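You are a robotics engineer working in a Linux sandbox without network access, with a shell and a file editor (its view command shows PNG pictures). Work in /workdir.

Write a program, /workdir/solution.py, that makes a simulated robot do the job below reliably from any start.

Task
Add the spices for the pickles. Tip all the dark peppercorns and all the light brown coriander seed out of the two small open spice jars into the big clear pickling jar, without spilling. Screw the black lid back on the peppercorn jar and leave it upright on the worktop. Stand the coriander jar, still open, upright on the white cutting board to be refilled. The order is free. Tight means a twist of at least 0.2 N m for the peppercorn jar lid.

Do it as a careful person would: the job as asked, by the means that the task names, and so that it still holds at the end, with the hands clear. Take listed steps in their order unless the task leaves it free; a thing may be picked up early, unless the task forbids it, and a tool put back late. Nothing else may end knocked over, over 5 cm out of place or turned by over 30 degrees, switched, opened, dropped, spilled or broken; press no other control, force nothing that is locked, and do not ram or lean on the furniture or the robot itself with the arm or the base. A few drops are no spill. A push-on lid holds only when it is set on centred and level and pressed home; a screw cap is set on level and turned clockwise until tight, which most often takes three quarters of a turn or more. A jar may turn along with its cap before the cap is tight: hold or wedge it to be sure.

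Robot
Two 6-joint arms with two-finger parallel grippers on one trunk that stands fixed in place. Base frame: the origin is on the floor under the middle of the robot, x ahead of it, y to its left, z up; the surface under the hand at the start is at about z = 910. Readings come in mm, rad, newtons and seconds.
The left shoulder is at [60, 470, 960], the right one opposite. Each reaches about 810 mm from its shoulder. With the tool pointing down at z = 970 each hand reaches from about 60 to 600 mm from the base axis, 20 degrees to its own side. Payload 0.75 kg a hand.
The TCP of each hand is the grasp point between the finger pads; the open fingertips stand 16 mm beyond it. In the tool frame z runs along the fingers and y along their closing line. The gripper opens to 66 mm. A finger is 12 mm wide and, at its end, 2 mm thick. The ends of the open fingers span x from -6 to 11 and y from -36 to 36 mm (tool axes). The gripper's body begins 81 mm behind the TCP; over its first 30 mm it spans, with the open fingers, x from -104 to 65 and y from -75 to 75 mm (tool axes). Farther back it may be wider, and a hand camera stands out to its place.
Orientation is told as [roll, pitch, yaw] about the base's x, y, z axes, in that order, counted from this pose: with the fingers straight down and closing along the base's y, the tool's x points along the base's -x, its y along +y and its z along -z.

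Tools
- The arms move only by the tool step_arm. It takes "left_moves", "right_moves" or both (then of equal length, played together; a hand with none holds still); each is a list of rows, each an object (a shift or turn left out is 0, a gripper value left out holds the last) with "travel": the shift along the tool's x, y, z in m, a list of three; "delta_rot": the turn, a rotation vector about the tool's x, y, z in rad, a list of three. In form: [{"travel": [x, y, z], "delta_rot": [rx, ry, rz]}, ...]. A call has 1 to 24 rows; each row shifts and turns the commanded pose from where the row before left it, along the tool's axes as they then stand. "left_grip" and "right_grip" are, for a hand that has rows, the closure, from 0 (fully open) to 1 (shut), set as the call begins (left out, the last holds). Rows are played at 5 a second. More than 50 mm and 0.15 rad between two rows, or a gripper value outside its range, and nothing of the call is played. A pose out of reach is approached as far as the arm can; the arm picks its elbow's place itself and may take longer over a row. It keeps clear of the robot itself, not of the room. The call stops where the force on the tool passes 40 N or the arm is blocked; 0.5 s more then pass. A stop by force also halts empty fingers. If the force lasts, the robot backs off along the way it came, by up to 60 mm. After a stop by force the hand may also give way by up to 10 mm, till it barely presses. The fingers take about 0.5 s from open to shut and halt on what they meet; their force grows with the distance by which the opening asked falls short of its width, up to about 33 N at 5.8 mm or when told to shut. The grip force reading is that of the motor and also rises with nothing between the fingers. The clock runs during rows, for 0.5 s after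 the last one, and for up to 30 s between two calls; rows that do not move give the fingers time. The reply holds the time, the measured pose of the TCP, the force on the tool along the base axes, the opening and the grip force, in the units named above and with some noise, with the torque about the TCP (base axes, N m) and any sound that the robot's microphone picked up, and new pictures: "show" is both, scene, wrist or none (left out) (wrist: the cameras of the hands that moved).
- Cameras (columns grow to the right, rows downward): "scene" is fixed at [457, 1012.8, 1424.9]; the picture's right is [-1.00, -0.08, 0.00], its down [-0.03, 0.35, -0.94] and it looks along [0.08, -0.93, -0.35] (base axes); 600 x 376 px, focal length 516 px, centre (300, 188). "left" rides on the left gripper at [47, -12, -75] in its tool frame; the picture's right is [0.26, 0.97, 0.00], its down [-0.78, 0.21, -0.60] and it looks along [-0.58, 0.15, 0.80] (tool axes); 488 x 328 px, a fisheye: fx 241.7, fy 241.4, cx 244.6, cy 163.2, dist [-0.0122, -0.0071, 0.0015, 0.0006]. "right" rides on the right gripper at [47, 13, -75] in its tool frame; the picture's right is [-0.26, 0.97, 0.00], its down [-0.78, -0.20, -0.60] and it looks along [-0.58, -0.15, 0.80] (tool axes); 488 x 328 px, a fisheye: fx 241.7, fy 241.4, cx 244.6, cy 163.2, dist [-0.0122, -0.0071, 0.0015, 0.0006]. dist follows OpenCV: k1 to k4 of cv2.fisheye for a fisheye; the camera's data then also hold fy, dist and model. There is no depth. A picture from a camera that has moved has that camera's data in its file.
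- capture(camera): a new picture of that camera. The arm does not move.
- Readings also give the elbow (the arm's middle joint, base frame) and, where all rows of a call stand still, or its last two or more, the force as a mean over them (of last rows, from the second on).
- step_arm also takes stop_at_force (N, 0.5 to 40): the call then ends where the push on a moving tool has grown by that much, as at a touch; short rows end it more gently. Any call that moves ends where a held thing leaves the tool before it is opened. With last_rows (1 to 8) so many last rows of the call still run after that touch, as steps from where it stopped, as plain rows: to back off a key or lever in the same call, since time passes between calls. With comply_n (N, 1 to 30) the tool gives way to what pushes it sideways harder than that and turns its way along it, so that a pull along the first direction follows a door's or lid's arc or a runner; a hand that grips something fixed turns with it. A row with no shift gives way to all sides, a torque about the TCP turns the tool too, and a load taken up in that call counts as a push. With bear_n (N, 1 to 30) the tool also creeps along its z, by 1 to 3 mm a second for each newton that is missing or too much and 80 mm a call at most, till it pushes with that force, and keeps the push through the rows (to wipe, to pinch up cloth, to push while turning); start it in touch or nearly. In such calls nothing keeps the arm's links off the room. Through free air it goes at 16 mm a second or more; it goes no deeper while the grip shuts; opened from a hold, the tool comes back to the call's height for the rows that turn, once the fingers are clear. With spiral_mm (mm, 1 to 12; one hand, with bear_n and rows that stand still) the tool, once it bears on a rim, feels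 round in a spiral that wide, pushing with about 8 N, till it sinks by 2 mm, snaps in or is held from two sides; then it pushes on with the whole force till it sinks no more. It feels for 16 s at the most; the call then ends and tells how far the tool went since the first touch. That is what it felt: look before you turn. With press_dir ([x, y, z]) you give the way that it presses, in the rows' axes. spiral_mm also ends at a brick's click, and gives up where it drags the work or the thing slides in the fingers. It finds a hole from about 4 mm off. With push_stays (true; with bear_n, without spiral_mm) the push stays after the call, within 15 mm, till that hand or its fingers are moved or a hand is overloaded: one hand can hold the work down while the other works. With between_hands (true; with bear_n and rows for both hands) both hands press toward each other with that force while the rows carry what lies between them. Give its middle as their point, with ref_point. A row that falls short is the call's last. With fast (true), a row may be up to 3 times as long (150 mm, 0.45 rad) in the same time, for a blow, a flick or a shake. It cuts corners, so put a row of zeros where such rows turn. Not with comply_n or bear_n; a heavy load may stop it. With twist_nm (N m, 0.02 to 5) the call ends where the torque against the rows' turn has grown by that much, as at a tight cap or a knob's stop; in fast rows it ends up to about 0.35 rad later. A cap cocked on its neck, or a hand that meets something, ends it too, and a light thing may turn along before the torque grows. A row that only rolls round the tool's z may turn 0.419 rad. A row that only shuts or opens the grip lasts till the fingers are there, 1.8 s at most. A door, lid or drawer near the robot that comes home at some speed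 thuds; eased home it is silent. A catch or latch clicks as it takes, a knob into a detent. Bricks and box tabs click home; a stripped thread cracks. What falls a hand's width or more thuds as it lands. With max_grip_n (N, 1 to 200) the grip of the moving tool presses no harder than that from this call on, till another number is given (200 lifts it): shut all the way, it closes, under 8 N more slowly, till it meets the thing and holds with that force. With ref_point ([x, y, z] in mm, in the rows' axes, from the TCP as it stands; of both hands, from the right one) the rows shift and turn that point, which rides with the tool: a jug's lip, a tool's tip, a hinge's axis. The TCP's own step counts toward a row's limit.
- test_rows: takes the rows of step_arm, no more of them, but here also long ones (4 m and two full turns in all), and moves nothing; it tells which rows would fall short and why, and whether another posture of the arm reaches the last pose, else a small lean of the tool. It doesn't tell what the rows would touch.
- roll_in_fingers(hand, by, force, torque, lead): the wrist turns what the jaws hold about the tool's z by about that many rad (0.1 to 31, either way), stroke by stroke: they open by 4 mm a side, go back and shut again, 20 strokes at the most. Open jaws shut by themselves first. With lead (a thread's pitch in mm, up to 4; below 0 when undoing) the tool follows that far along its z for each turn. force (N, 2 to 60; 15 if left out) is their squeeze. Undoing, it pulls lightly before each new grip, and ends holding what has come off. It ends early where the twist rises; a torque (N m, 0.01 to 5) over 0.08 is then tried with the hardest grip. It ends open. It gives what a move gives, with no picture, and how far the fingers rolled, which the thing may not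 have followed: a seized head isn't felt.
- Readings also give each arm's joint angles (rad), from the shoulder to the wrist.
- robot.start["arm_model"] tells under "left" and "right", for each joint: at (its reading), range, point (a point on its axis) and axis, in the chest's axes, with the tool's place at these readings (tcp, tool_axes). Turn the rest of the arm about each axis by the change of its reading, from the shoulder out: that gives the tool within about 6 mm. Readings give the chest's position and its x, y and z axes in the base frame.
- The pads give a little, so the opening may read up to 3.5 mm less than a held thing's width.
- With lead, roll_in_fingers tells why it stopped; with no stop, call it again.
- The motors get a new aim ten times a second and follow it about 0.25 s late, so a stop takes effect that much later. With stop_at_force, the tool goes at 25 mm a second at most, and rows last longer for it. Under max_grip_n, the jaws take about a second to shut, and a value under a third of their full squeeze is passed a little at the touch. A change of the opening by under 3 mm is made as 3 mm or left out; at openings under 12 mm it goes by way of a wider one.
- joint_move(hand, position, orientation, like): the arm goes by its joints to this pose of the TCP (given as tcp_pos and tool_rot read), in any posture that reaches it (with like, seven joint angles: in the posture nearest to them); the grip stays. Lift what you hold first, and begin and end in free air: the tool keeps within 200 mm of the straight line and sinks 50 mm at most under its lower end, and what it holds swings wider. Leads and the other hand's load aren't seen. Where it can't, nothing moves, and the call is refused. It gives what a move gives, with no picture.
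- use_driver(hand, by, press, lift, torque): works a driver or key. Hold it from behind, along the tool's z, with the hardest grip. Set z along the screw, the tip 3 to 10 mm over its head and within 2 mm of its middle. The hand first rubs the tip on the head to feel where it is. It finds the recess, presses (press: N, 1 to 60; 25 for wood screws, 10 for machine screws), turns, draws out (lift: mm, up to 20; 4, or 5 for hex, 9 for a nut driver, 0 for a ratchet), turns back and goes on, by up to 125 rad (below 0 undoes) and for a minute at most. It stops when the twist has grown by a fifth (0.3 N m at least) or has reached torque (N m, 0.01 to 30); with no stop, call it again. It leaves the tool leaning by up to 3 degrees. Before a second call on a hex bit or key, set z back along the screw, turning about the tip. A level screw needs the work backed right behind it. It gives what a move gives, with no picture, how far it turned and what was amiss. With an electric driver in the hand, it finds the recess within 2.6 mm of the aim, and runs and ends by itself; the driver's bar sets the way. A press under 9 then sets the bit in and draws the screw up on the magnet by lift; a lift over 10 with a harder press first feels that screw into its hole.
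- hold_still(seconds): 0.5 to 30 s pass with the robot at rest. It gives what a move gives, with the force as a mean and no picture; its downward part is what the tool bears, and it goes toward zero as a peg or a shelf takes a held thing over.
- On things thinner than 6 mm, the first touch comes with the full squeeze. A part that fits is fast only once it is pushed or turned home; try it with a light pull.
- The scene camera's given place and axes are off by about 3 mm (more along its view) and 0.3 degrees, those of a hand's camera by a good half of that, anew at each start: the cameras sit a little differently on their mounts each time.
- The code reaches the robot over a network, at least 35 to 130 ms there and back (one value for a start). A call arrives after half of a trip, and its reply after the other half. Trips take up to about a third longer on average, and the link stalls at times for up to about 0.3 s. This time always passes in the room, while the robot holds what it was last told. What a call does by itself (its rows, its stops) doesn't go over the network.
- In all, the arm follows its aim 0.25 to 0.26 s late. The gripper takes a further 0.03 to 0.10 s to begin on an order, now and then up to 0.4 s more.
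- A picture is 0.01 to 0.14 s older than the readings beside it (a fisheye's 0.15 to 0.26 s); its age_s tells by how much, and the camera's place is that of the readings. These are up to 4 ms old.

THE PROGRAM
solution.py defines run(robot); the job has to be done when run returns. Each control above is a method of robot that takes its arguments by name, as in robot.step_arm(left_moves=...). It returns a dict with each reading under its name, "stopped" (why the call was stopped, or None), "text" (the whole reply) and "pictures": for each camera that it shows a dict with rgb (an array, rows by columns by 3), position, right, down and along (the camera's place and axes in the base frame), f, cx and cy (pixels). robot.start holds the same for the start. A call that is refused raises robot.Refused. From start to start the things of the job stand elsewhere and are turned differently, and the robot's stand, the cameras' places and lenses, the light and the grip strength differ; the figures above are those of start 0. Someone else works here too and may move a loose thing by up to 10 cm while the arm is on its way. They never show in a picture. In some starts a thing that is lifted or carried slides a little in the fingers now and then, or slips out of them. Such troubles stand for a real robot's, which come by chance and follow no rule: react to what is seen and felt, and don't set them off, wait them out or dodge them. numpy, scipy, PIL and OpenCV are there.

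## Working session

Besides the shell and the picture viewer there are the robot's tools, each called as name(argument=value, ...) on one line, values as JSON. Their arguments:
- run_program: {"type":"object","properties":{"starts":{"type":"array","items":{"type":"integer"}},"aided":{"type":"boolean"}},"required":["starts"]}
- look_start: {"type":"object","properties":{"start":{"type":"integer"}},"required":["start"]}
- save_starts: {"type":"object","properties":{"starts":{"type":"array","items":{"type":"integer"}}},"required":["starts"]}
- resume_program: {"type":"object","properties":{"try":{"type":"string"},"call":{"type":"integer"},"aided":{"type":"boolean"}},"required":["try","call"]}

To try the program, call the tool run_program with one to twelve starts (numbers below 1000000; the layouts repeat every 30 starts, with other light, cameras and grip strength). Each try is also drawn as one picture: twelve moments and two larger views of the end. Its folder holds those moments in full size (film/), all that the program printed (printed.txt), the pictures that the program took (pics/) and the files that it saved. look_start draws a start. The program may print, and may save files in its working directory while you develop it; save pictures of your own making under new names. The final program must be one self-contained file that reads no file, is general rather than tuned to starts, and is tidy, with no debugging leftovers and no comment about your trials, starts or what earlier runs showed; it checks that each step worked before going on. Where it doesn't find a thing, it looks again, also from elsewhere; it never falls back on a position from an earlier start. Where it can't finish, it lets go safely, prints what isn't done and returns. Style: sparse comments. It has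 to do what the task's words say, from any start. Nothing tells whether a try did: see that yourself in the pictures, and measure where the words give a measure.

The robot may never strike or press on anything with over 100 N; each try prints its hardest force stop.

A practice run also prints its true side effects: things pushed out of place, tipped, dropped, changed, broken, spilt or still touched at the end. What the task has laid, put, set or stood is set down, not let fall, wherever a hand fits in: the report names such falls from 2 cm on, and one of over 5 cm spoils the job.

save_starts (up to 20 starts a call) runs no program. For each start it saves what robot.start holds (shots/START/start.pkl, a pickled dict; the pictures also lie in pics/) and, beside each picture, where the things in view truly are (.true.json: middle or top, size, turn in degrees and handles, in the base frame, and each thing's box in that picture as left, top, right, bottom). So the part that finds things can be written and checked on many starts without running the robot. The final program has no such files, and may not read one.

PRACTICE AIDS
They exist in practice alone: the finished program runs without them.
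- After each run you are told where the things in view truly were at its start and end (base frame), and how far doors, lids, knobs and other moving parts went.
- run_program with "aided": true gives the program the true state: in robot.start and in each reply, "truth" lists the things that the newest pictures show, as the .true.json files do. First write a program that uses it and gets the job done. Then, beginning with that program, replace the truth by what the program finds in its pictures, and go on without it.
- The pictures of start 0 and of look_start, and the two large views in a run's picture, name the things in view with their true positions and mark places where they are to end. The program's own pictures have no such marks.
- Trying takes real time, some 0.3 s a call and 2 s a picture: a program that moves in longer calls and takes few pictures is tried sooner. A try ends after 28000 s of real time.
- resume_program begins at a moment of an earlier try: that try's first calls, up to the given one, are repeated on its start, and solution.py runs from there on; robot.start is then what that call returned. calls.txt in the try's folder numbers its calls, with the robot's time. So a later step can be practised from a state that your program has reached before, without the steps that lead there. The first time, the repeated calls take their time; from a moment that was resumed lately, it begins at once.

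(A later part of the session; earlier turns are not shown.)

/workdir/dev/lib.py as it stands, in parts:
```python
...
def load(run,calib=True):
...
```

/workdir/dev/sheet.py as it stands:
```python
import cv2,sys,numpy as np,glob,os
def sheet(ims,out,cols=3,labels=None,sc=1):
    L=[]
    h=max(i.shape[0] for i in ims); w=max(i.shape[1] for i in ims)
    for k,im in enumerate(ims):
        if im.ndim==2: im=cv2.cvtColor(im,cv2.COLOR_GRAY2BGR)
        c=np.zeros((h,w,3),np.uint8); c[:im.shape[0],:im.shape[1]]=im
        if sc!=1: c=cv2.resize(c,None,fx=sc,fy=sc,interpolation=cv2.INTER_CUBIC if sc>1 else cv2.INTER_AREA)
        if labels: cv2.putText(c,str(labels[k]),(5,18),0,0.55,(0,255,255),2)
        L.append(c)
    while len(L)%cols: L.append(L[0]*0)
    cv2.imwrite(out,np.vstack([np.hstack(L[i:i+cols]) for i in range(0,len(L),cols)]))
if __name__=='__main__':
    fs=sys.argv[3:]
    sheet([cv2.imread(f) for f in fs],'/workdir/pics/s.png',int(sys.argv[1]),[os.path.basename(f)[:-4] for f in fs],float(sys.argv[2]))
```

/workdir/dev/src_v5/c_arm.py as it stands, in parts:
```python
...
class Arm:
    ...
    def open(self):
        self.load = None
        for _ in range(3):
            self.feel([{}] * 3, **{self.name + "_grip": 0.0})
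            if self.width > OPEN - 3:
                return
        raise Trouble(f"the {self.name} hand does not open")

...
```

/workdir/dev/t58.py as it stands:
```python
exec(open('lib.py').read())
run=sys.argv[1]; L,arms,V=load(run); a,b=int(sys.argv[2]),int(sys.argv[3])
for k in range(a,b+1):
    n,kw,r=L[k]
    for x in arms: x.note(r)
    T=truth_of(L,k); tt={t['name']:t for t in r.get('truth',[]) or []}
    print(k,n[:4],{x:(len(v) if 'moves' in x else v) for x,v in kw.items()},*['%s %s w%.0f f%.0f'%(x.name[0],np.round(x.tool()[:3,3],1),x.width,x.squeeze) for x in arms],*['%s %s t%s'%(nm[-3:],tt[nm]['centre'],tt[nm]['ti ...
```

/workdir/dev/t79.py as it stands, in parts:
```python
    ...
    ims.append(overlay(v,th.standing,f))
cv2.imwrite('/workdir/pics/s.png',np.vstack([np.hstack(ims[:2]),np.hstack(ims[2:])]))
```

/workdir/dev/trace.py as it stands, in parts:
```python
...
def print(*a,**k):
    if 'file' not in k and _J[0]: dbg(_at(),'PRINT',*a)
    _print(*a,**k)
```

run_program(starts=[176,153,165,147,163,192,194,196,199,202,207,209], aided=true)

```text
start 176: the program ran to its end; ended at 573 s after 302 calls; force stops 0; side effects: none; picture: runs/031_start176/film.png
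truly, at the start (base frame, mm): peppercorn jar middle [316.0, 126.0, 956.0], turned 77.0 degrees; pickling jar middle [451.0, -8.0, 1005.0], turned 97.0 degrees; coriander jar middle [378.0, -310.0, 956.0], turned -160.0 degrees; cutting board top [649.0, -460.0, 920.0], turned -90.0 degrees; pickling cucumber middle [560.0, -437.0, 934.0], turned -132.0 degrees; pickling cucumber middle [536.0, -339.0, 935.0], turned -112.0 degrees; kitchen scale tare button middle [574.0, 465.0, 929.0], slid to -0.0 (shut 0.0, open 2.0); pickling cucumber middle [567.0, -355.0, 934.0], turned -113.0 degrees; coriander jar lid middle [305.0, -180.0, 917.0], turned -90.0 degrees; cutting board middle [649.0, -479.0, 915.0], turned -89.0 degrees; pickling cucumber middle [661.0, -461.0, 935.0], turned -174.0 degrees; pickling cucumber middle [659.0, -413.0, 936.0], turned 173.0 degrees; kitchen scale middle [660.0, 520.0, 919.0], turned -90.0 degrees; pickling cucumber middle [673.0, -375.0, 936.0], turned 166.0 degrees; jar lid middle [600.0, 240.0, 916.0], turned -90.0 degrees
truly, at the end (base frame, mm): peppercorn jar middle [345.0, 133.0, 956.0], turned 84.0 degrees; pickling jar middle [451.0, -8.0, 1005.0], turned 97.0 degrees; coriander jar middle [608.0, -564.0, 966.0], turned -143.0 degrees; cutting board top [649.0, -460.0, 920.0], turned -90.0 degrees; pickling cucumber middle [560.0, -437.0, 934.0], turned -132.0 degrees; pickling cucumber middle [536.0, -339.0, 935.0], turned -112.0 degrees; kitchen scale tare button middle [574.0, 465.0, 929.0], slid to -0.0 (shut 0.0, open 2.0); pickling cucumber middle [567.0, -355.0, 934.0], turned -113.0 degrees; peppercorn jar lid middle [345.0, 133.0, 999.0], turned -31.0 degrees; coriander jar lid middle [305.0, -180.0,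 917.0], turned -90.0 degrees; cutting board middle [649.0, -479.0, 915.0], turned -89.0 degrees; pickling cucumber middle [661.0, -461.0, 935.0], turned -174.0 degrees; pickling cucumber middle [659.0, -413.0, 936.0], turned 173.0 degrees; kitchen scale middle [660.0, 520.0, 919.0], turned -90.0 degrees; pickling cucumber middle [673.0, -375.0, 936.0], turned 166.0 degrees
truly, parts that move: kitchen scale tare button slides from 0 (shut) to 2 (open) mm: -0 at the start, -0 to -0 on the way, -0 at the end; top drawer slides from 0 (shut) to 475 (open) mm: 0 at the start, 0 to 0 on the way, 0 at the end; cancel button slides from 0 (shut) to 2 (open) mm: -0 at the start, -0 to -0 on the way, -0 at the end
Trouble: stopped in row 5 (left hand): the held thing left the tool; the commanded pose is now the measured one
All done.

start 153: the program ran to its end; ended at 523 s after 271 calls; force stops 0; side effects: none; picture: runs/031_start153/film.png
truly, at the start (base frame, mm): peppercorn jar middle [410.0, 227.0, 956.0], turned 93.0 degrees; pickling jar middle [472.0, 14.0, 1005.0], turned 79.0 degrees; coriander jar middle [465.0, -210.0, 956.0], turned 103.0 degrees; cutting board top [699.0, -360.0, 920.0], turned -90.0 degrees; pickling cucumber middle [610.0, -337.0, 934.0], turned -132.0 degrees; pickling cucumber middle [586.0, -239.0, 935.0], turned -112.0 degrees; top drawer middle [509.0, 428.0, 784.0], slid to 0.0 (shut 0.0, open 475.0); peppercorn jar lid middle [380.0, 120.0, 917.0], turned -90.0 degrees; pickling cucumber middle [617.0, -255.0, 934.0], turned -113.0 degrees; jar lid middle [650.0, 340.0, 916.0], turned -90.0 degrees
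truly, at the end (base frame, mm): peppercorn jar middle [412.0, 199.0, 956.0], turned 117.0 degrees; pickling jar middle [472.0, 14.0, 1005.0], turned 80.0 degrees; coriander jar middle [642.0, -467.0, 966.0], turned 102.0 degrees; cutting board top [699.0, -360.0, 920.0], turned -90.0 degrees; peppercorn jar lid middle [412.0, 199.0, 999.0], turned 82.0 degrees; pickling cucumber middle [610.0, -337.0, 934.0], turned -132.0 degrees; pickling cucumber middle [586.0, -239.0, 935.0], turned -112.0 degrees; jar lid middle [650.0, 340.0, 916.0], turned -90.0 degrees; pickling cucumber middle [617.0, -255.0, 934.0], turned -113.0 degrees
truly, parts that move: top drawer slides from 0 (shut) to 475 (open) mm: 0 at the start, 0 to 0 on the way, 0 at the end; kitchen scale tare button slides from 0 (shut) to 2 (open) mm: -0 at the start, -0 to -0 on the way, -0 at the end; browning dial turns from 0 (shut) to 250 (open) degrees: 0 at the start, 0 to 0 on the way, 0 at the end; cancel button slides from 0 (shut) to 2 (open) mm: -0 at the start, -0 to -0 on the way, -0 at the end; second drawer slides from 0 (shut) to 475 (open) mm: 0 at the start, 0 to 0 on the way, 0 at the end
All done.

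start 165: the program ran to its end; ended at 498 s after 264 calls; force stops 0; side effects: none; picture: runs/031_start165/film.png
truly, at the start (base frame, mm): peppercorn jar middle [391.0, 227.0, 956.0], turned 88.0 degrees; pickling jar middle [448.0, -10.0, 1005.0], turned -3.0 degrees; coriander jar middle [387.0, -139.0, 956.0], turned -51.0 degrees; cutting board top [649.0, -360.0, 920.0], turned -90.0 degrees; kitchen scale tare button middle [574.0, 565.0, 929.0], slid to -0.0 (shut 0.0, open 2.0); pickling cucumber middle [560.0, -337.0, 934.0], turned -132.0 degrees; pickling cucumber middle [536.0, -239.0, 935.0], turned -112.0 degrees; jar lid middle [600.0, 340.0, 916.0], turned -90.0 degrees; top drawer middle [459.0, 428.0, 784.0], slid to 0.0 (shut 0.0, open 475.0); pickling cucumber middle [567.0, -255.0, 934.0], turned -113.0 degrees; peppercorn jar lid middle [330.0, 120.0, 917.0], turned -90.0 degrees; cutting board middle [649.0, -379.0, 915.0], turned -89.0 degrees; pickling cucumber middle [661.0, -361.0, 935.0], turned -174.0 degrees
truly, at the end (base frame, mm): peppercorn jar middle [343.0, 198.0, 956.0], turned 85.0 degrees; pickling jar middle [448.0, -10.0, 1005.0], turned -3.0 degrees; coriander jar middle [579.0, -474.0, 966.0], turned -68.0 degrees; cutting board top [649.0, -360.0, 920.0], turned -90.0 degrees; peppercorn jar lid middle [343.0, 198.0, 999.0], turned 126.0 degrees; pickling cucumber middle [560.0, -337.0, 934.0], turned -132.0 degrees; pickling cucumber middle [536.0, -239.0, 935.0], turned -112.0 degrees; jar lid middle [600.0, 340.0, 916.0], turned -90.0 degrees; top drawer middle [459.0, 428.0, 784.0], slid to 0.0 (shut 0.0, open 475.0); cutting board middle [649.0, -379.0, 915.0], turned -89.0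 degrees; pickling cucumber middle [661.0, -361.0, 935.0], turned -174.0 degrees; pickling cucumber middle [659.0, -313.0, 936.0], turned 173.0 degrees
truly, parts that move: kitchen scale tare button slides from 0 (shut) to 2 (open) mm: -0 at the start, -0 to -0 on the way, -0 at the end; top drawer slides from 0 (shut) to 475 (open) mm: 0 at the start, 0 to 0 on the way, 0 at the end; browning dial turns from 0 (shut) to 250 (open) degrees: 0 at the start, 0 to 0 on the way, 0 at the end; cancel button slides from 0 (shut) to 2 (open) mm: -0 at the start, -0 to -0 on the way, -0 at the end
All done.

start 147: the program ran to its end; ended at 461 s after 250 calls; force stops 0; side effects: none; picture: runs/031_start147/film.png
truly, at the start (base frame, mm): peppercorn jar middle [482.0, 268.0, 956.0], turned -119.0 degrees; pickling jar middle [509.0, -50.0, 1005.0], turned 98.0 degrees; coriander jar middle [559.0, -202.0, 956.0], turned -98.0 degrees; cutting board top [749.0, -360.0, 920.0], turned -90.0 degrees; peppercorn jar lid middle [430.0, 120.0, 917.0], turned -90.0 degrees; pickling cucumber middle [660.0, -337.0, 934.0], turned -132.0 degrees
truly, at the end (base frame, mm): peppercorn jar middle [364.0, 62.0, 956.0], turned -137.0 degrees; pickling jar middle [509.0, -50.0, 1005.0], turned 98.0 degrees; coriander jar middle [708.0, -469.0, 966.0], turned -94.0 degrees; cutting board top [749.0, -360.0, 920.0], turned -90.0 degrees; peppercorn jar lid middle [364.0, 62.0, 999.0], turned -133.0 degrees; pickling cucumber middle [660.0, -337.0, 934.0], turned -132.0 degrees
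truly, parts that move: kitchen scale tare button slides from 0 (shut) to 2 (open) mm: -0 at the start, -0 to -0 on the way, -0 at the end; cancel button slides from 0 (shut) to 2 (open) mm: -0 at the start, -0 to -0 on the way, -0 at the end; top drawer slides from 0 (shut) to 475 (open) mm: 0 at the start, 0 to 0 on the way, 0 at the end; second drawer slides from 0 (shut) to 475 (open) mm: 0 at the start, 0 to 0 on the way, 0 at the end
All done.

start 163: the program ran to its end; ended at 960 s after 436 calls; force stops 2, the hardest at 40 N; side effects: spilled 7 ml or g; something was spilt; picture: runs/031_start163/film.png
truly, at the start (base frame, mm): peppercorn jar middle [465.0, 179.0, 956.0], turned -11.0 degrees; pickling jar middle [454.0, 17.0, 1005.0], turned -10.0 degrees; coriander jar middle [350.0, -199.0, 956.0], turned 31.0 degrees; cutting board top [649.0, -360.0, 920.0], turned -90.0 degrees; kitchen scale tare button middle [574.0, 565.0, 929.0], slid to -0.0 (shut 0.0, open 2.0); pickling cucumber middle [560.0, -337.0, 934.0], turned -132.0 degrees; jar lid middle [600.0, 340.0, 916.0], turned -90.0 degrees; pickling cucumber middle [567.0, -255.0, 934.0], turned -113.0 degrees; peppercorn jar lid middle [330.0, 120.0, 917.0], turned -90.0 degrees; cutting board middle [649.0, -379.0, 915.0], turned -89.0 degrees; pickling cucumber middle [661.0, -361.0, 935.0], turned -174.0 degrees
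truly, at the end (base frame, mm): peppercorn jar middle [343.0, 190.0, 956.0], turned -70.0 degrees; pickling jar middle [454.0, 17.0, 1005.0], turned -10.0 degrees; coriander jar middle [601.0, -461.0, 966.0], turned 45.0 degrees; cutting board top [649.0, -360.0, 920.0], turned -90.0 degrees; peppercorn jar lid middle [343.0, 190.0, 999.0], turned 133.0 degrees; pickling cucumber middle [560.0, -337.0, 934.0], turned -132.0 degrees; jar lid middle [600.0, 340.0, 916.0], turned -90.0 degrees; pickling cucumber middle [567.0, -255.0, 934.0], turned -113.0 degrees; cutting board middle [649.0, -379.0, 915.0], turned -89.0 degrees; pickling cucumber middle [661.0, -361.0, 935.0], turned -174.0 degrees; pickling cucumber middle [659.0, -313.0, 936.0], turned 173.0 degrees
truly, parts that move: kitchen scale tare button slides from 0 (shut) to 2 (open) mm: -0 at the start, -0 to -0 on the way, -0 at the end; top drawer slides from 0 (shut) to 475 (open) mm: 0 at the start, 0 to 0 on the way, 0 at the end; browning dial turns from 0 (shut) to 250 (open) degrees: 0 at the start, 0 to 0 on the way, 0 at the end; cancel button slides from 0 (shut) to 2 (open) mm: -0 at the start, -0 to -0 on the way, -0 at the end; second drawer slides from 0 (shut) to 475 (open) mm: 0 at the start, 0 to 0 on the way, 0 at the end
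Trouble: stopped in row 5 (left hand): the held thing left the tool; the commanded pose is now the measured one
Trouble: the peppercorn jar has fallen over
Trouble: stopped in row 3 (left hand): the force on the tool passed its limit at 40 N (the readings are from after the stop); the commanded pose is now the measured one
Trouble: stopped in row 14 (left hand): the held thing left the tool; the commanded pose is now the measured one
Trouble: the left hand cannot get a view of the peppercorn jar
Trouble: stopped in row 3 (right hand): the force on the tool passed its limit at 40 N (the readings are from after the stop); the commanded pose is now the measured one
All done.

start 192: the program ran to its end; ended at 557 s after 297 calls; force stops 0; side effects: none; picture: runs/031_start192/film.png
truly, at the start (base frame, mm): peppercorn jar middle [402.0, 313.0, 956.0], turned -46.0 degrees; pickling jar middle [489.0, 76.0, 1005.0], turned -14.0 degrees; coriander jar middle [437.0, -161.0, 956.0], turned -45.0 degrees; cutting board top [699.0, -310.0, 920.0], turned -90.0 degrees; peppercorn jar lid middle [380.0, 170.0, 917.0], turned -90.0 degrees; pickling cucumber middle [610.0, -287.0, 934.0], turned -132.0 degrees; top drawer middle [509.0, 478.0, 784.0], slid to 0.0 (shut 0.0, open 475.0); jar lid middle [650.0, 390.0, 916.0], turned -90.0 degrees
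truly, at the end (base frame, mm): peppercorn jar middle [361.0, 175.0, 956.0], turned -85.0 degrees; pickling jar middle [489.0, 76.0, 1005.0], turned -14.0 degrees; coriander jar middle [638.0, -417.0, 966.0], turned -63.0 degrees; cutting board top [699.0, -310.0, 920.0], turned -90.0 degrees; peppercorn jar lid middle [361.0, 175.0, 999.0], turned -137.0 degrees; pickling cucumber middle [610.0, -287.0, 934.0], turned -132.0 degrees; jar lid middle [650.0, 390.0, 916.0], turned -90.0 degrees
truly, parts that move: top drawer slides from 0 (shut) to 475 (open) mm: 0 at the start, 0 to 0 on the way, 0 at the end; kitchen scale tare button slides from 0 (shut) to 2 (open) mm: -0 at the start, -0 to -0 on the way, -0 at the end; browning dial turns from 0 (shut) to 250 (open) degrees: 0 at the start, 0 to 0 on the way, 0 at the end; cancel button slides from 0 (shut) to 2 (open) mm: -0 at the start, -0 to -0 on the way, -0 at the end; second drawer slides from 0 (shut) to 475 (open) mm: 0 at the start, 0 to 0 on the way, 0 at the end
All done.

start 194: the program ran to its end; ended at 639 s after 328 calls; force stops 0; side effects: none; picture: runs/031_start194/film.png
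truly, at the start (base frame, mm): peppercorn jar middle [387.0, 239.0, 956.0], turned 91.0 degrees; pickling jar middle [489.0, 118.0, 1005.0], turned 104.0 degrees; coriander jar middle [476.0, -170.0, 956.0], turned -111.0 degrees; cutting board top [699.0, -310.0, 920.0], turned -90.0 degrees; peppercorn jar lid middle [380.0, 170.0, 917.0], turned -90.0 degrees; pickling cucumber middle [610.0, -287.0, 934.0], turned -132.0 degrees; top drawer middle [509.0, 478.0, 784.0], slid to 0.0 (shut 0.0, open 475.0); jar lid middle [650.0, 390.0, 916.0], turned -90.0 degrees
truly, at the end (base frame, mm): peppercorn jar middle [325.0, 206.0, 956.0], turned 75.0 degrees; pickling jar middle [489.0, 118.0, 1005.0], turned 104.0 degrees; coriander jar middle [644.0, -417.0, 966.0], turned -91.0 degrees; cutting board top [699.0, -310.0, 920.0], turned -90.0 degrees; peppercorn jar lid middle [325.0, 206.0, 999.0], turned -92.0 degrees; pickling cucumber middle [610.0, -287.0, 934.0], turned -132.0 degrees; jar lid middle [650.0, 390.0, 916.0], turned -90.0 degrees
truly, parts that move: top drawer slides from 0 (shut) to 475 (open) mm: 0 at the start, 0 to 0 on the way, 0 at the end; kitchen scale tare button slides from 0 (shut) to 2 (open) mm: -0 at the start, -0 to -0 on the way, -0 at the end; browning dial turns from 0 (shut) to 250 (open) degrees: 0 at the start, 0 to 0 on the way, 0 at the end; second drawer slides from 0 (shut) to 475 (open) mm: 0 at the start, 0 to 0 on the way, 0 at the end
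All done.

start 196: the program ran to its end; ended at 549 s after 284 calls; force stops 0; side effects: none; picture: runs/031_start196/film.png
truly, at the start (base frame, mm): peppercorn jar middle [426.0, 324.0, 956.0], turned 52.0 degrees; pickling jar middle [463.0, 87.0, 1005.0], turned 96.0 degrees; coriander jar middle [391.0, -109.0, 956.0], turned -179.0 degrees; peppercorn jar lid middle [380.0, 220.0, 917.0], turned -90.0 degrees; jar lid middle [650.0, 440.0, 916.0], turned -90.0 degrees; top drawer middle [509.0, 528.0, 784.0], slid to 0.0 (shut 0.0, open 475.0); pickling cucumber middle [610.0, -237.0, 934.0], turned -132.0 degrees
truly, at the end (base frame, mm): peppercorn jar middle [314.0, 184.0, 956.0], turned 30.0 degrees; pickling jar middle [463.0, 87.0, 1005.0], turned 96.0 degrees; coriander jar middle [653.0, -361.0, 966.0], turned 160.0 degrees; cutting board top [699.0, -260.0, 920.0], turned -90.0 degrees; peppercorn jar lid middle [314.0, 184.0, 999.0], turned -114.0 degrees; jar lid middle [650.0, 440.0, 916.0], turned -90.0 degrees; pickling cucumber middle [610.0, -237.0, 934.0], turned -132.0 degrees
truly, parts that move: top drawer slides from 0 (shut) to 475 (open) mm: 0 at the start, 0 to 0 on the way, 0 at the end; kitchen scale tare button slides from 0 (shut) to 2 (open) mm: -0 at the start, -0 to -0 on the way, -0 at the end; browning dial turns from 0 (shut) to 250 (open) degrees: 0 at the start, 0 to 0 on the way, 0 at the end; second drawer slides from 0 (shut) to 475 (open) mm: 0 at the start, 0 to 0 on the way, 0 at the end
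All done.

start 199: the program ran to its end; ended at 845 s after 380 calls; force stops 0; side effects: coriander jar tipped; coriander jar was dropped, not set down; picture: runs/031_start199/film.png
truly, at the start (base frame, mm): peppercorn jar middle [432.0, 358.0, 956.0], turned -71.0 degrees; pickling jar middle [466.0, 102.0, 1005.0], turned -163.0 degrees; coriander jar middle [372.0, -87.0, 956.0], turned 1.0 degrees; peppercorn jar lid middle [380.0, 220.0, 917.0], turned -90.0 degrees; jar lid middle [650.0, 440.0, 916.0], turned -90.0 degrees; top drawer middle [509.0, 528.0, 784.0], slid to 0.0 (shut 0.0, open 475.0); pickling cucumber middle [610.0, -237.0, 934.0], turned -132.0 degrees
truly, at the end (base frame, mm): peppercorn jar middle [329.0, 199.0, 956.0], turned -111.0 degrees; pickling jar middle [466.0, 102.0, 1005.0], turned -163.0 degrees; coriander jar middle [331.0, -127.0, 934.0], turned -35.0 degrees; peppercorn jar lid middle [329.0, 199.0, 999.0], turned 5.0 degrees; jar lid middle [650.0, 440.0, 916.0], turned -90.0 degrees; pickling cucumber middle [610.0, -237.0, 934.0], turned -132.0 degrees
truly, parts that move: top drawer slides from 0 (shut) to 475 (open) mm: 0 at the start, 0 to 0 on the way, 0 at the end; kitchen scale tare button slides from 0 (shut) to 2 (open) mm: -0 at the start, -0 to -0 on the way, -0 at the end; second drawer slides from 0 (shut) to 475 (open) mm: 0 at the start, 0 to 0 on the way, 0 at the end
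Trouble: stopped in row 7 (right hand): the held thing left the tool; the commanded pose is now the measured one
Trouble: the coriander jar has fallen over
Trouble: the right hand has no room at the coriander jar
Trouble: the right hand has no room at the coriander jar
Trouble: the right hand has no room at the coriander jar
Trouble: the right hand has no room at the coriander jar
Trouble: the right hand has no room at the coriander jar
Trouble: the right hand has no room at the coriander jar
Trouble: the right hand has no room at the coriander jar
Trouble: the right hand has no room at the coriander jar
Not done: tip the coriander in; stand the coriander jar on the board.

start 202: the program ran to its end; ended at 565 s after 296 calls; force stops 0; side effects: none; picture: runs/031_start202/film.png
truly, at the start (base frame, mm): peppercorn jar middle [326.0, 235.0, 956.0], turned 67.0 degrees; pickling jar middle [428.0, 49.0, 1005.0], turned -2.0 degrees; coriander jar middle [377.0, -149.0, 956.0], turned -64.0 degrees; cutting board top [649.0, -360.0, 920.0], turned -90.0 degrees; pickling cucumber middle [560.0, -337.0, 934.0], turned -132.0 degrees; kitchen scale tare button middle [574.0, 565.0, 929.0], slid to -0.0 (shut 0.0, open 2.0); pickling cucumber middle [536.0, -239.0, 935.0], turned -112.0 degrees; jar lid middle [600.0, 340.0, 916.0], turned -90.0 degrees; pickling cucumber middle [567.0, -255.0, 934.0], turned -113.0 degrees; peppercorn jar lid middle [330.0, 120.0, 917.0], turned -90.0 degrees; cutting board middle [649.0, -379.0, 915.0], turned -89.0 degrees; pickling cucumber middle [661.0, -361.0, 935.0], turned -174.0 degrees
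truly, at the end (base frame, mm): peppercorn jar middle [282.0, 265.0, 956.0], turned 71.0 degrees; pickling jar middle [428.0, 49.0, 1005.0], turned -2.0 degrees; coriander jar middle [609.0, -464.0, 966.0], turned -72.0 degrees; cutting board top [649.0, -360.0, 920.0], turned -90.0 degrees; peppercorn jar lid middle [282.0, 265.0, 999.0], turned -30.0 degrees; pickling cucumber middle [560.0, -337.0, 934.0], turned -132.0 degrees; pickling cucumber middle [536.0, -239.0, 935.0], turned -112.0 degrees; pickling cucumber middle [567.0, -255.0, 934.0], turned -113.0 degrees; jar lid middle [600.0, 340.0, 916.0], turned -90.0 degrees; cutting board middle [649.0, -379.0, 915.0], turned -89.0 degrees; pickling cucumber middle [661.0, -361.0, 935.0], turned -174.0 degrees; pickling cucumber middle [659.0, -313.0, 936.0], turned 173.0 degrees
truly, parts that move: kitchen scale tare button slides from 0 (shut) to 2 (open) mm: -0 at the start, -0 to -0 on the way, -0 at the end; top drawer slides from 0 (shut) to 475 (open) mm: 0 at the start, 0 to 0 on the way, 0 at the end; browning dial turns from 0 (shut) to 250 (open) degrees: 0 at the start, 0 to 0 on the way, 0 at the end; second drawer slides from 0 (shut) to 475 (open) mm: 0 at the start, 0 to 0 on the way, 0 at the end
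All done.

start 207: the program ran to its end; ended at 536 s after 295 calls; force stops 0; side effects: none; picture: runs/031_start207/film.png
truly, at the start (base frame, mm): peppercorn jar middle [482.0, 268.0, 956.0], turned -119.0 degrees; pickling jar middle [509.0, -50.0, 1005.0], turned 98.0 degrees; coriander jar middle [559.0, -202.0, 956.0], turned -98.0 degrees; cutting board top [749.0, -360.0, 920.0], turned -90.0 degrees; peppercorn jar lid middle [430.0, 120.0, 917.0], turned -90.0 degrees; pickling cucumber middle [660.0, -337.0, 934.0], turned -132.0 degrees
truly, at the end (base frame, mm): peppercorn jar middle [384.0, 175.0, 956.0], turned -133.0 degrees; pickling jar middle [509.0, -50.0, 1005.0], turned 98.0 degrees; coriander jar middle [724.0, -455.0, 966.0], turned -98.0 degrees; cutting board top [749.0, -360.0, 920.0], turned -90.0 degrees; peppercorn jar lid middle [384.0, 175.0, 999.0], turned 104.0 degrees; pickling cucumber middle [660.0, -337.0, 934.0], turned -132.0 degrees
truly, parts that move: kitchen scale tare button slides from 0 (shut) to 2 (open) mm: -0 at the start, -0 to -0 on the way, -0 at the end; browning dial turns from 0 (shut) to 250 (open) degrees: 0 at the start, 0 to 0 on the way, 0 at the end; cancel button slides from 0 (shut) to 2 (open) mm: -0 at the start, -0 to -0 on the way, -0 at the end; top drawer slides from 0 (shut) to 475 (open) mm: 0 at the start, 0 to 0 on the way, 0 at the end
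All done.

start 209: the program ran to its end; ended at 586 s after 308 calls; force stops 0; side effects: none; picture: runs/031_start209/film.png
truly, at the start (base frame, mm): peppercorn jar middle [393.0, 258.0, 956.0], turned 16.0 degrees; pickling jar middle [464.0, -2.0, 1005.0], turned 168.0 degrees; coriander jar middle [396.0, -229.0, 956.0], turned 59.0 degrees; cutting board top [649.0, -360.0, 920.0], turned -90.0 degrees; pickling cucumber middle [560.0, -337.0, 934.0], turned -132.0 degrees; kitchen scale tare button middle [574.0, 565.0, 929.0], slid to -0.0 (shut 0.0, open 2.0); jar lid middle [600.0, 340.0, 916.0], turned -90.0 degrees; peppercorn jar lid middle [330.0, 120.0, 917.0], turned -90.0 degrees; cutting board middle [649.0, -379.0, 915.0], turned -89.0 degrees; pickling cucumber middle [661.0, -361.0, 935.0], turned -174.0 degrees
truly, at the end (base frame, mm): peppercorn jar middle [340.0, 203.0, 956.0], turned 8.0 degrees; pickling jar middle [464.0, -2.0, 1005.0], turned 168.0 degrees; coriander jar middle [601.0, -464.0, 966.0], turned 57.0 degrees; cutting board top [649.0, -360.0, 920.0], turned -90.0 degrees; peppercorn jar lid middle [340.0, 203.0, 999.0], turned 3.0 degrees; pickling cucumber middle [560.0, -337.0, 934.0], turned -132.0 degrees; jar lid middle [600.0, 340.0, 916.0], turned -90.0 degrees; cutting board middle [649.0, -379.0, 915.0], turned -89.0 degrees; pickling cucumber middle [661.0, -361.0, 935.0], turned -174.0 degrees; pickling cucumber middle [659.0, -313.0, 936.0], turned 173.0 degrees
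truly, parts that move: kitchen scale tare button slides from 0 (shut) to 2 (open) mm: -0 at the start, -0 to -0 on the way, -0 at the end; top drawer slides from 0 (shut) to 475 (open) mm: 0 at the start, 0 to 0 on the way, 0 at the end; browning dial turns from 0 (shut) to 250 (open) degrees: 0 at the start, 0 to 0 on the way, 0 at the end; cancel button slides from 0 (shut) to 2 (open) mm: -0 at the start, -0 to -0 on the way, -0 at the end
Trouble: stopped in row 2 (right hand): the held thing left the tool; the commanded pose is now the measured one
All done.
```

```bash
cd /workdir && sed -n 36,135p runs/031_start163/dbg.txt | cut -c1-210
```

```text
83 205s > take left peppercorn jar 
83 205s > park right
85 212s > inspect left peppercorn jar
87 216s    search peppercorn jar 1 12 0.37 [466.5 181.4 910. ]  err [1.5 2.4] 
90 223s    settled 2.5 0.6 0.2
91 224s    glance peppercorn jar [0. 0. 0.] err [1.5 2.4]
94 228s    settled 1.5 0.8 0.3
95 229s    glance peppercorn jar [0. 0. 0.] err [1.5 2.4]
97 232s > pour left right
97 232s > inspect right pickling jar 
99 237s    search pickling jar 1 6 0.24 [455.1  20.  910. ]  err [1.1 3. ] 
99 237s    search pickling jar 1 110 0.24 [455.1  20.  910. ]  err [1.1 3. ] 
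100 240s    FEEL left  stopped in row 5 (left hand): the held thing left the tool; the commanded pose is now the  [] F [2.0, -0.2, 0.5] Mz -0.24 -0.02 tcp [ 468.   181.8 1137.2] roll -66
100 240s PRINT Trouble: stopped in row 5 (left hand): the held thing left the tool; the commanded pose is now the measured one
102 242s > release right
102 242s > park right
103 247s > release left
105 251s > park left
106 256s > inspect left peppercorn jar
112 270s    search peppercorn jar 3 112 0.14 [327.8 263.  910. ]  err [-94.2  92. ] tilt 90
112 270s    search peppercorn jar 3 112 0.27 [471.7 170.  934. ] LYING err [3.2 0.6] tilt 90
112 270s PRINT Trouble: the peppercorn jar has fallen over
114 281s > release right
114 281s > park right
114 281s > release left
114 281s > park left
115 286s > stand_up peppercorn jar
115 286s > take left peppercorn jar 
115 286s > park right
115 286s > inspect left peppercorn jar
121 300s    search peppercorn jar 3 112 0.15 [343.5  63.3 910. ]  err [ -78.5 -107.7] tilt 90
121 300s    search peppercorn jar 3 112 0.29 [471.3 175.2 934. ] LYING err [2.8 2.6] tilt 90
124 318s    settled 2.5 1.4 0.3
125 319s    glance peppercorn jar [ 9.9 -1.1  0. ] err [12.7  1.5]
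129 325s    FEEL left  stopped in row 3 (left hand): the force on the tool passed its limit at 40 N (the readings [] F [2.8, -2.8, -0.2] Mz 0.0 -0.03 tcp [424.5 169.8 944. ] roll 68
129 325s PRINT Trouble: stopped in row 3 (left hand): the force on the tool passed its limit at 40 N (the readings are from after the stop); the commanded pose is now the measured one
131 327s > release right
131 327s > park right
131 327s > release left
133 330s > park left
135 337s > stand_up peppercorn jar
135 337s > take left peppercorn jar 
135 337s > park right
135 337s > inspect left peppercorn jar
141 351s    search peppercorn jar 3 112 0.16 [343.1  61.6 910. ]  err [ -78.9 -109.4] tilt 90
141 351s    search peppercorn jar 3 112 0.29 [471.7 191.7 934. ] LYING err [4.6 9.5] tilt 90
143 366s    settled 2.5 1.2 0.3
144 366s    glance peppercorn jar [ 1.4 -4.2  0. ] err [6.  5.2]
147 370s    settled 1.5 0.5 0.3
149 373s > put left [472. 184. 910.]
151 379s    refit peppercorn jar 0.22 foot [-2.2  0.  -4.6] 4.0 err [2.2 2.2 1.6] tilt 4/5 w 46.2
154 383s    settled 1.5 0.5 0.2
158 389s    glance peppercorn jar [3.1 2.6 0. ] err [0.1 4.6]
158 389s > empty peppercorn jar
158 389s > take left peppercorn jar 
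158 389s > park right
158 389s > inspect left peppercorn jar
160 394s    search peppercorn jar 1 12 0.32 [474.5 185.9 910. ]  err [-0.5  3.9] 
163 402s    settled 2.5 1.0 0.5
164 403s    glance peppercorn jar [0. 0. 0.] err [-0.5  3.9]
167 407s    settled 1.5 1.4 0.2
168 408s    glance peppercorn jar [1.2 1.6 0. ] err [0.7 5.5]
170 411s > pour left right
170 411s > inspect right pickling jar 
172 417s    search pickling jar 1 6 0.24 [458.8  22.1 910. ]  err [4.8 5.1] 
172 417s    search pickling jar 1 110 0.24 [458.8  22.1 910. ]  err [4.8 5.1] 
173 421s    FEEL left  stopped in row 14 (left hand): the held thing left the tool; the commanded pose is now the ['heard: thud'] F [0.6, -1.1, 0.3] Mz -0.02 0.01 tcp [ 443.7   51.  1184.4] roll 89
173 421s PRINT Trouble: stopped in row 14 (left hand): the held thing left the tool; the commanded pose is now the measured one
175 423s > release left
177 427s > park left
178 432s > release right
178 432s > park right
179 437s > inspect left peppercorn jar
179 437s PRINT Trouble: the left hand cannot get a view of the peppercorn jar
181 439s > release right
181 439s > park right
181 439s > release left
181 439s > park left
181 439s > survey
181 439s > park left
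181 439s > park right
222 530s    search pickling jar 18 140 0.24 [456.4  18.9 910. ]  err [2.4 1.9] 
222 530s    search peppercorn jar 18 140 0.07 [ 646.7 -346.5  910. ]  err [ 266.7 -569.5] tilt 90
222 530s    search peppercorn jar 18 140 0.21 [406.1 183.  934. ] LYING err [4.3 1.1] tilt 90
222 530s > stand_up peppercorn jar
222 530s > take left peppercorn jar 
222 530s > park right
222 530s > inspect left peppercorn jar
228 574s    search peppercorn jar 3 112 0.15 [288.1 226.  910. ]  err [-91.9   3. ] tilt 90
228 574s    search peppercorn jar 3 112 0.32 [420.4 179.6 934. ] LYING err [11.7 -6.7] tilt 90
230 589s    settled 2.5 0.8 0.4
231 590s    glance peppercorn jar REFUSED
231 590s > inspect left peppercorn jar
237 606s    search peppercorn jar 3 112 0.13 [298.9 204.1 910. ]  err [-81.1 -18.9] tilt 90
237 606s    search peppercorn jar 3 112 0.33 [420.4 179.8 934. ] LYING err [11.7 -6.5] tilt 90
238 620s    settled 2.5 1.4 0.1
239 621s    glance peppercorn jar [-6.6  7.3  0. ] err [5.1 0.8]
241 623s    settled 1.5 1.0 0.6
243 626s > put left [408. 184. 910.]
245 632s    refit peppercorn jar 0.20 foot [ 0.1  0.  -3.2] -1.5 err [-2.9  3.7 -4. ] tilt 2/2 w 45.8
```

```bash
cd /workdir && sed -n 1,50p runs/031_start199/dbg.txt | cut -c1-210
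```

```text
0 0s > survey
0 0s > park left
0 0s > park right
40 86s    search pickling jar 18 140 0.23 [461.1  97.9 910. ]  err [-4.9 -4.1] 
40 86s    search black lid 18 140 0.39 [375.6 216.4 910. ]  err [-4.4 -3.6] 
40 86s    search green lid 18 140 0.35 [349.1  16.4 910. ]  err [-5.9 -3.6] 
40 86s    search coriander jar 18 140 0.28 [366.2 -90.5 910. ]  err [-5.8 -3.5] 
40 86s    search peppercorn jar 18 140 0.22 [427.2 354.1 910. ]  err [-4.8 -3.9] 
40 86s > empty coriander jar
40 86s > take right coriander jar 
40 86s > park left
40 86s > inspect right coriander jar
42 119s    search coriander jar 1 12 0.33 [365.1 -92.9 910. ]  err [-6.9 -5.9] 
45 127s    settled 2.5 1.7 0.1
46 127s    glance coriander jar [-1.   0.2  0. ] err [-7.9 -5.7]
50 132s    settled 1.5 1.2 0.3
51 133s    glance coriander jar [0. 0. 0.] err [-6.9 -5.9]
53 136s > pour right left
53 136s > inspect left pickling jar 
55 140s    search pickling jar 1 6 0.29 [465.4  95.6 910. ]  err [-0.6 -6.4] 
55 140s    search pickling jar 1 110 0.29 [465.4  95.6 910. ]  err [-0.6 -6.4] 
56 143s    FEEL right  stopped in row 7 (right hand): the held thing left the tool; the commanded pose is now the ['heard: thud'] F [-0.4, 0.1, -0.5] Mz -0.01 -0.13 tcp [ 363.3  -90.7 1171.7] roll -79
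56 143s PRINT Trouble: stopped in row 7 (right hand): the held thing left the tool; the commanded pose is now the measured one
58 145s > release left
58 145s > park left
59 148s > release right
61 152s > park right
62 156s > inspect right coriander jar
68 171s    search coriander jar 3 112 0.15 [ 485.2 -141.8  910. ]  err [154.2 -14.8] tilt 90
68 171s    search coriander jar 3 112 0.28 [354.5 -95.2 934. ] LYING err [-6.4 -3.8] tilt 90
68 171s PRINT Trouble: the coriander jar has fallen over
70 180s > release left
70 180s > park left
70 180s > release right
70 180s > park right
71 185s > stand_up coriander jar
71 185s > take right coriander jar 
71 185s > park left
71 185s > inspect right coriander jar
77 199s    search coriander jar 3 112 0.16 [308.5 -81.9 910. ]  err [-22.5  45.1] tilt 90
77 199s    search coriander jar 3 112 0.35 [352.4 -92.  934. ] LYING err [-5.9 -2.7] tilt 90
77 199s PRINT Trouble: the right hand has no room at the coriander jar
79 208s > release left
79 208s > park left
79 208s > release right
79 208s > park right
80 212s > stand_up coriander jar
80 212s > take right coriander jar 
80 212s > park left
80 212s > inspect right coriander jar
```

```bash
cd /workdir && sed -n 136,215p runs/031_start163/dbg.txt | grep -v settled | cut -c1-210 | head -60; cd dev; export OMP_NUM_THREADS=1; python t58.py 031_start163 123 133 | cut -c1-220
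```

```text
251 642s    glance peppercorn jar [1.1 2.8 0. ] err [-1.9  3.8]
251 642s > empty peppercorn jar
251 642s > take left peppercorn jar 
251 642s > park right
251 642s > inspect left peppercorn jar
253 648s    search peppercorn jar 1 12 0.39 [410.8 186.8 910. ]  err [-0.2  3.8] 
257 656s    glance peppercorn jar [-0.4 -0.9  0. ] err [-0.6  2.9]
261 661s    glance peppercorn jar [0. 0. 0.] err [-0.2  3.8]
263 664s > pour left right
263 664s > inspect right pickling jar 
265 670s    search pickling jar 1 6 0.26 [458.3  21.6 910. ]  err [4.3 4.6] 
265 670s    search pickling jar 1 110 0.26 [458.3  21.6 910. ]  err [4.3 4.6] 
270 683s    refit peppercorn jar 0.22 foot [3.2 0.  2. ] -2.5 err [-1.7  4.  -1.7] tilt 60/60 w 45.8
271 684s    search pickling jar 1 6 0.21 [460.   22.1 910. ]  err [6.  5.1] 
271 684s    search pickling jar 1 110 0.21 [460.   22.1 910. ]  err [6.  5.1] 
280 702s    refit peppercorn jar 0.22 foot [ 0.   0.  -1.5] 0.0 err [-0.2  7.3  5.3] tilt 153/153 w 45.5
284 709s    seeds 0.01
284 709s > park right
285 714s > cap
285 714s > put left [344. 200. 910.]
287 720s    refit peppercorn jar 0.21 foot [ 3.   0.  -2.5] 0.0 err [-3.8 10.2 -5.2] tilt 1/0 w 45.5
294 730s    glance peppercorn jar [-0.8 -0.6  0. ] err [-3.8 10.4]
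294 730s > take left black lid 
294 730s > park right
294 730s > inspect left black lid
296 736s    search black lid 1 12 0.57 [333.1 120.4 910. ]  err [3.1 0.4] 
296 736s > inspect left peppercorn jar
298 739s    search peppercorn jar 1 12 0.34 [350.3 190.1 910. ]  err [3.3 1.1] 
302 747s    pin lid 0.81 [-1.5 -1.5  3. ] err [ 1.5 -0.2] z 917 t 0
302 747s    glance black lid [-1.6 -0.6  3. ] err [ 1.5 -0.2]
306 751s    pin lid 0.87 [0.8 0.6 4.8] err [1.1 1.6] z 917 t 0
306 751s    glance black lid [-2.   1.2  4.8] err [1.1 1.6]
308 754s > put left [440. 216. 910.]
311 767s    pin lid 0.41 [1.3 0.1 0. ] err [3.2 2.4] z 958 t 2
311 767s    refit black lid 0.28 foot [-0.4  0.  -0.2] 0.0 err [1.8 2.7 4.8] tilt 2/2 w 39.4
318 777s    pin lid 0.89 [-0.4  0.8  2. ] err [1.3 2.7] z 917 t 0
318 777s    glance black lid [ 1.3 -0.3  2. ] err [1.3 2.7]
318 777s > take right peppercorn jar 
318 777s > park left
319 781s > inspect right peppercorn jar
322 790s    search peppercorn jar 1 12 0.41 [345.9 186.6 910. ]  err [-1.1 -2.4] 
323 791s    FEEL right  stopped in row 3 (right hand): the force on the tool passed its limit at 40 N (the reading [] F [-9.3, -18.5, -7.7] Mz -0.03 -0.02 tcp [ 305.2   38.3 1057.9] roll 1
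323 791s PRINT Trouble: stopped in row 3 (right hand): the force on the tool passed its limit at 40 N (the readings are from after the stop); the commanded pose is now the measured one
325 793s > release left
325 793s > park left
325 793s > release right
325 793s > park right
327 800s > cap
327 800s > take right peppercorn jar 
327 800s > park left
327 800s > inspect right peppercorn jar
330 809s    search peppercorn jar 1 12 0.40 [346.4 188.8 910. ]  err [-0.6 -0.2] 
334 819s    glance peppercorn jar [0. 0. 0.] err [-0.6 -0.2]
338 824s    glance peppercorn jar [-1.3  1.5  0. ] err [-1.9  1.3]
344 831s > take left black lid 
344 831s > inspect left black lid
346 834s    search black lid 1 12 0.63 [444.3 213.2 910. ]  err [4.3 0.2] 
350 842s    pin lid 0.73 [-0.4  0.2  0.2] err [2.  1.2] z 917 t 0
350 842s    glance black lid [-2.3  1.   0.2] err [2.  1.2]
354 847s    pin lid 0.75 [0.2 0.5 0.8] err [1.7 1.7] z 917 t 0
123 step {'left_moves': 9} l [355.9 170.4 978.2] w66 f0 r [ 301.1 -472.8 1159.2] w66 f0
124 step {'left_moves': 3} l [357.6 172.2 974.1] w66 f0 r [ 301.1 -472.8 1159.2] w66 f0
125 step {'left_moves': 1, 'show': 'wrist'} l [357.3 172.2 973.7] w66 f0 r [ 301.1 -472.8 1159.2] w66 f0 jar [422.0, 171.0, 934.0] t90 lid [330.0, 120.0, 917.0] t0
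126 step {'left_moves': 2} l [379.6 172.6 967.2] w66 f0 r [ 301.1 -472.8 1159.3] w66 f0
127 step {'left_moves': 6} l [423.7 169.1 942.8] w66 f0 r [ 300.9 -472.6 1159.5] w66 f0
128 step {'left_moves': 3} l [425.  170.7 943.4] w66 f0 r [ 300.9 -472.6 1159.5] w66 f0
129 step {'left_moves': 3} l [424.5 169.8 944. ] w66 f0 r [ 300.9 -472.7 1159.6] w66 f0
130 hold {'seconds': 0.5} l [424.8 169.6 944.4] w66 f0 r [ 300.9 -472.7 1159.5] w66 f0
131 hold {'seconds': 0.5} l [424.8 169.6 944.4] w66 f0 r [ 300.9 -472.7 1159.5] w66 f0
132 step {'left_moves': 3, 'left_grip': 0.0} l [424.8 169.7 944.3] w66 f0 r [ 300.9 -472.7 1159.5] w66 f0
133 step {'left_moves': 6} l [367.1 169.5 979.2] w66 f0 r [ 300.9 -472.7 1159.4] w66 f0
```

```bash
cd /workdir/dev && export OMP_NUM_THREADS=1 && cat > t83.py <<'E'
exec(open('lib.py').read())
L,arms,V=load(sys.argv[1]); ims=[]
for k in sys.argv[2:]:
    v=[v for v in V if v.call==int(k)][0]; im=(255*(v.rgb/255.)**0.75).astype(np.uint8)[...,::-1].copy(); cv2.putText(im,k,(5,20),0,.6,(0,255,0),2); ims.append(im)
while len(ims)%3: ims.append(0*ims[0])
cv2.imwrite('/workdir/pics/s.png',np.vstack([np.hstack(ims[i:i+3]) for i in range(0,len(ims),3)]))
E
python - <<'E'
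import pickle
L=pickle.load(open('/workdir/runs/031_start163/log.pkl','rb'))
print([k for k,(n,kw,r) in enumerate(L) if r.get('pictures') and 95<k<260])
E
python t83.py 031_start163 108 117 125 144 160 164 224 226 239
```

```text
[99, 108, 110, 112, 117, 119, 121, 125, 137, 139, 141, 144, 151, 158, 160, 164, 168, 172, 182, 184, 187, 190, 192, 194, 197, 199, 201, 203, 205, 207, 210, 212, 214, 217, 219, 221, 224, 226, 228, 231, 233, 235, 237, 239, 245, 251, 253, 257]
```

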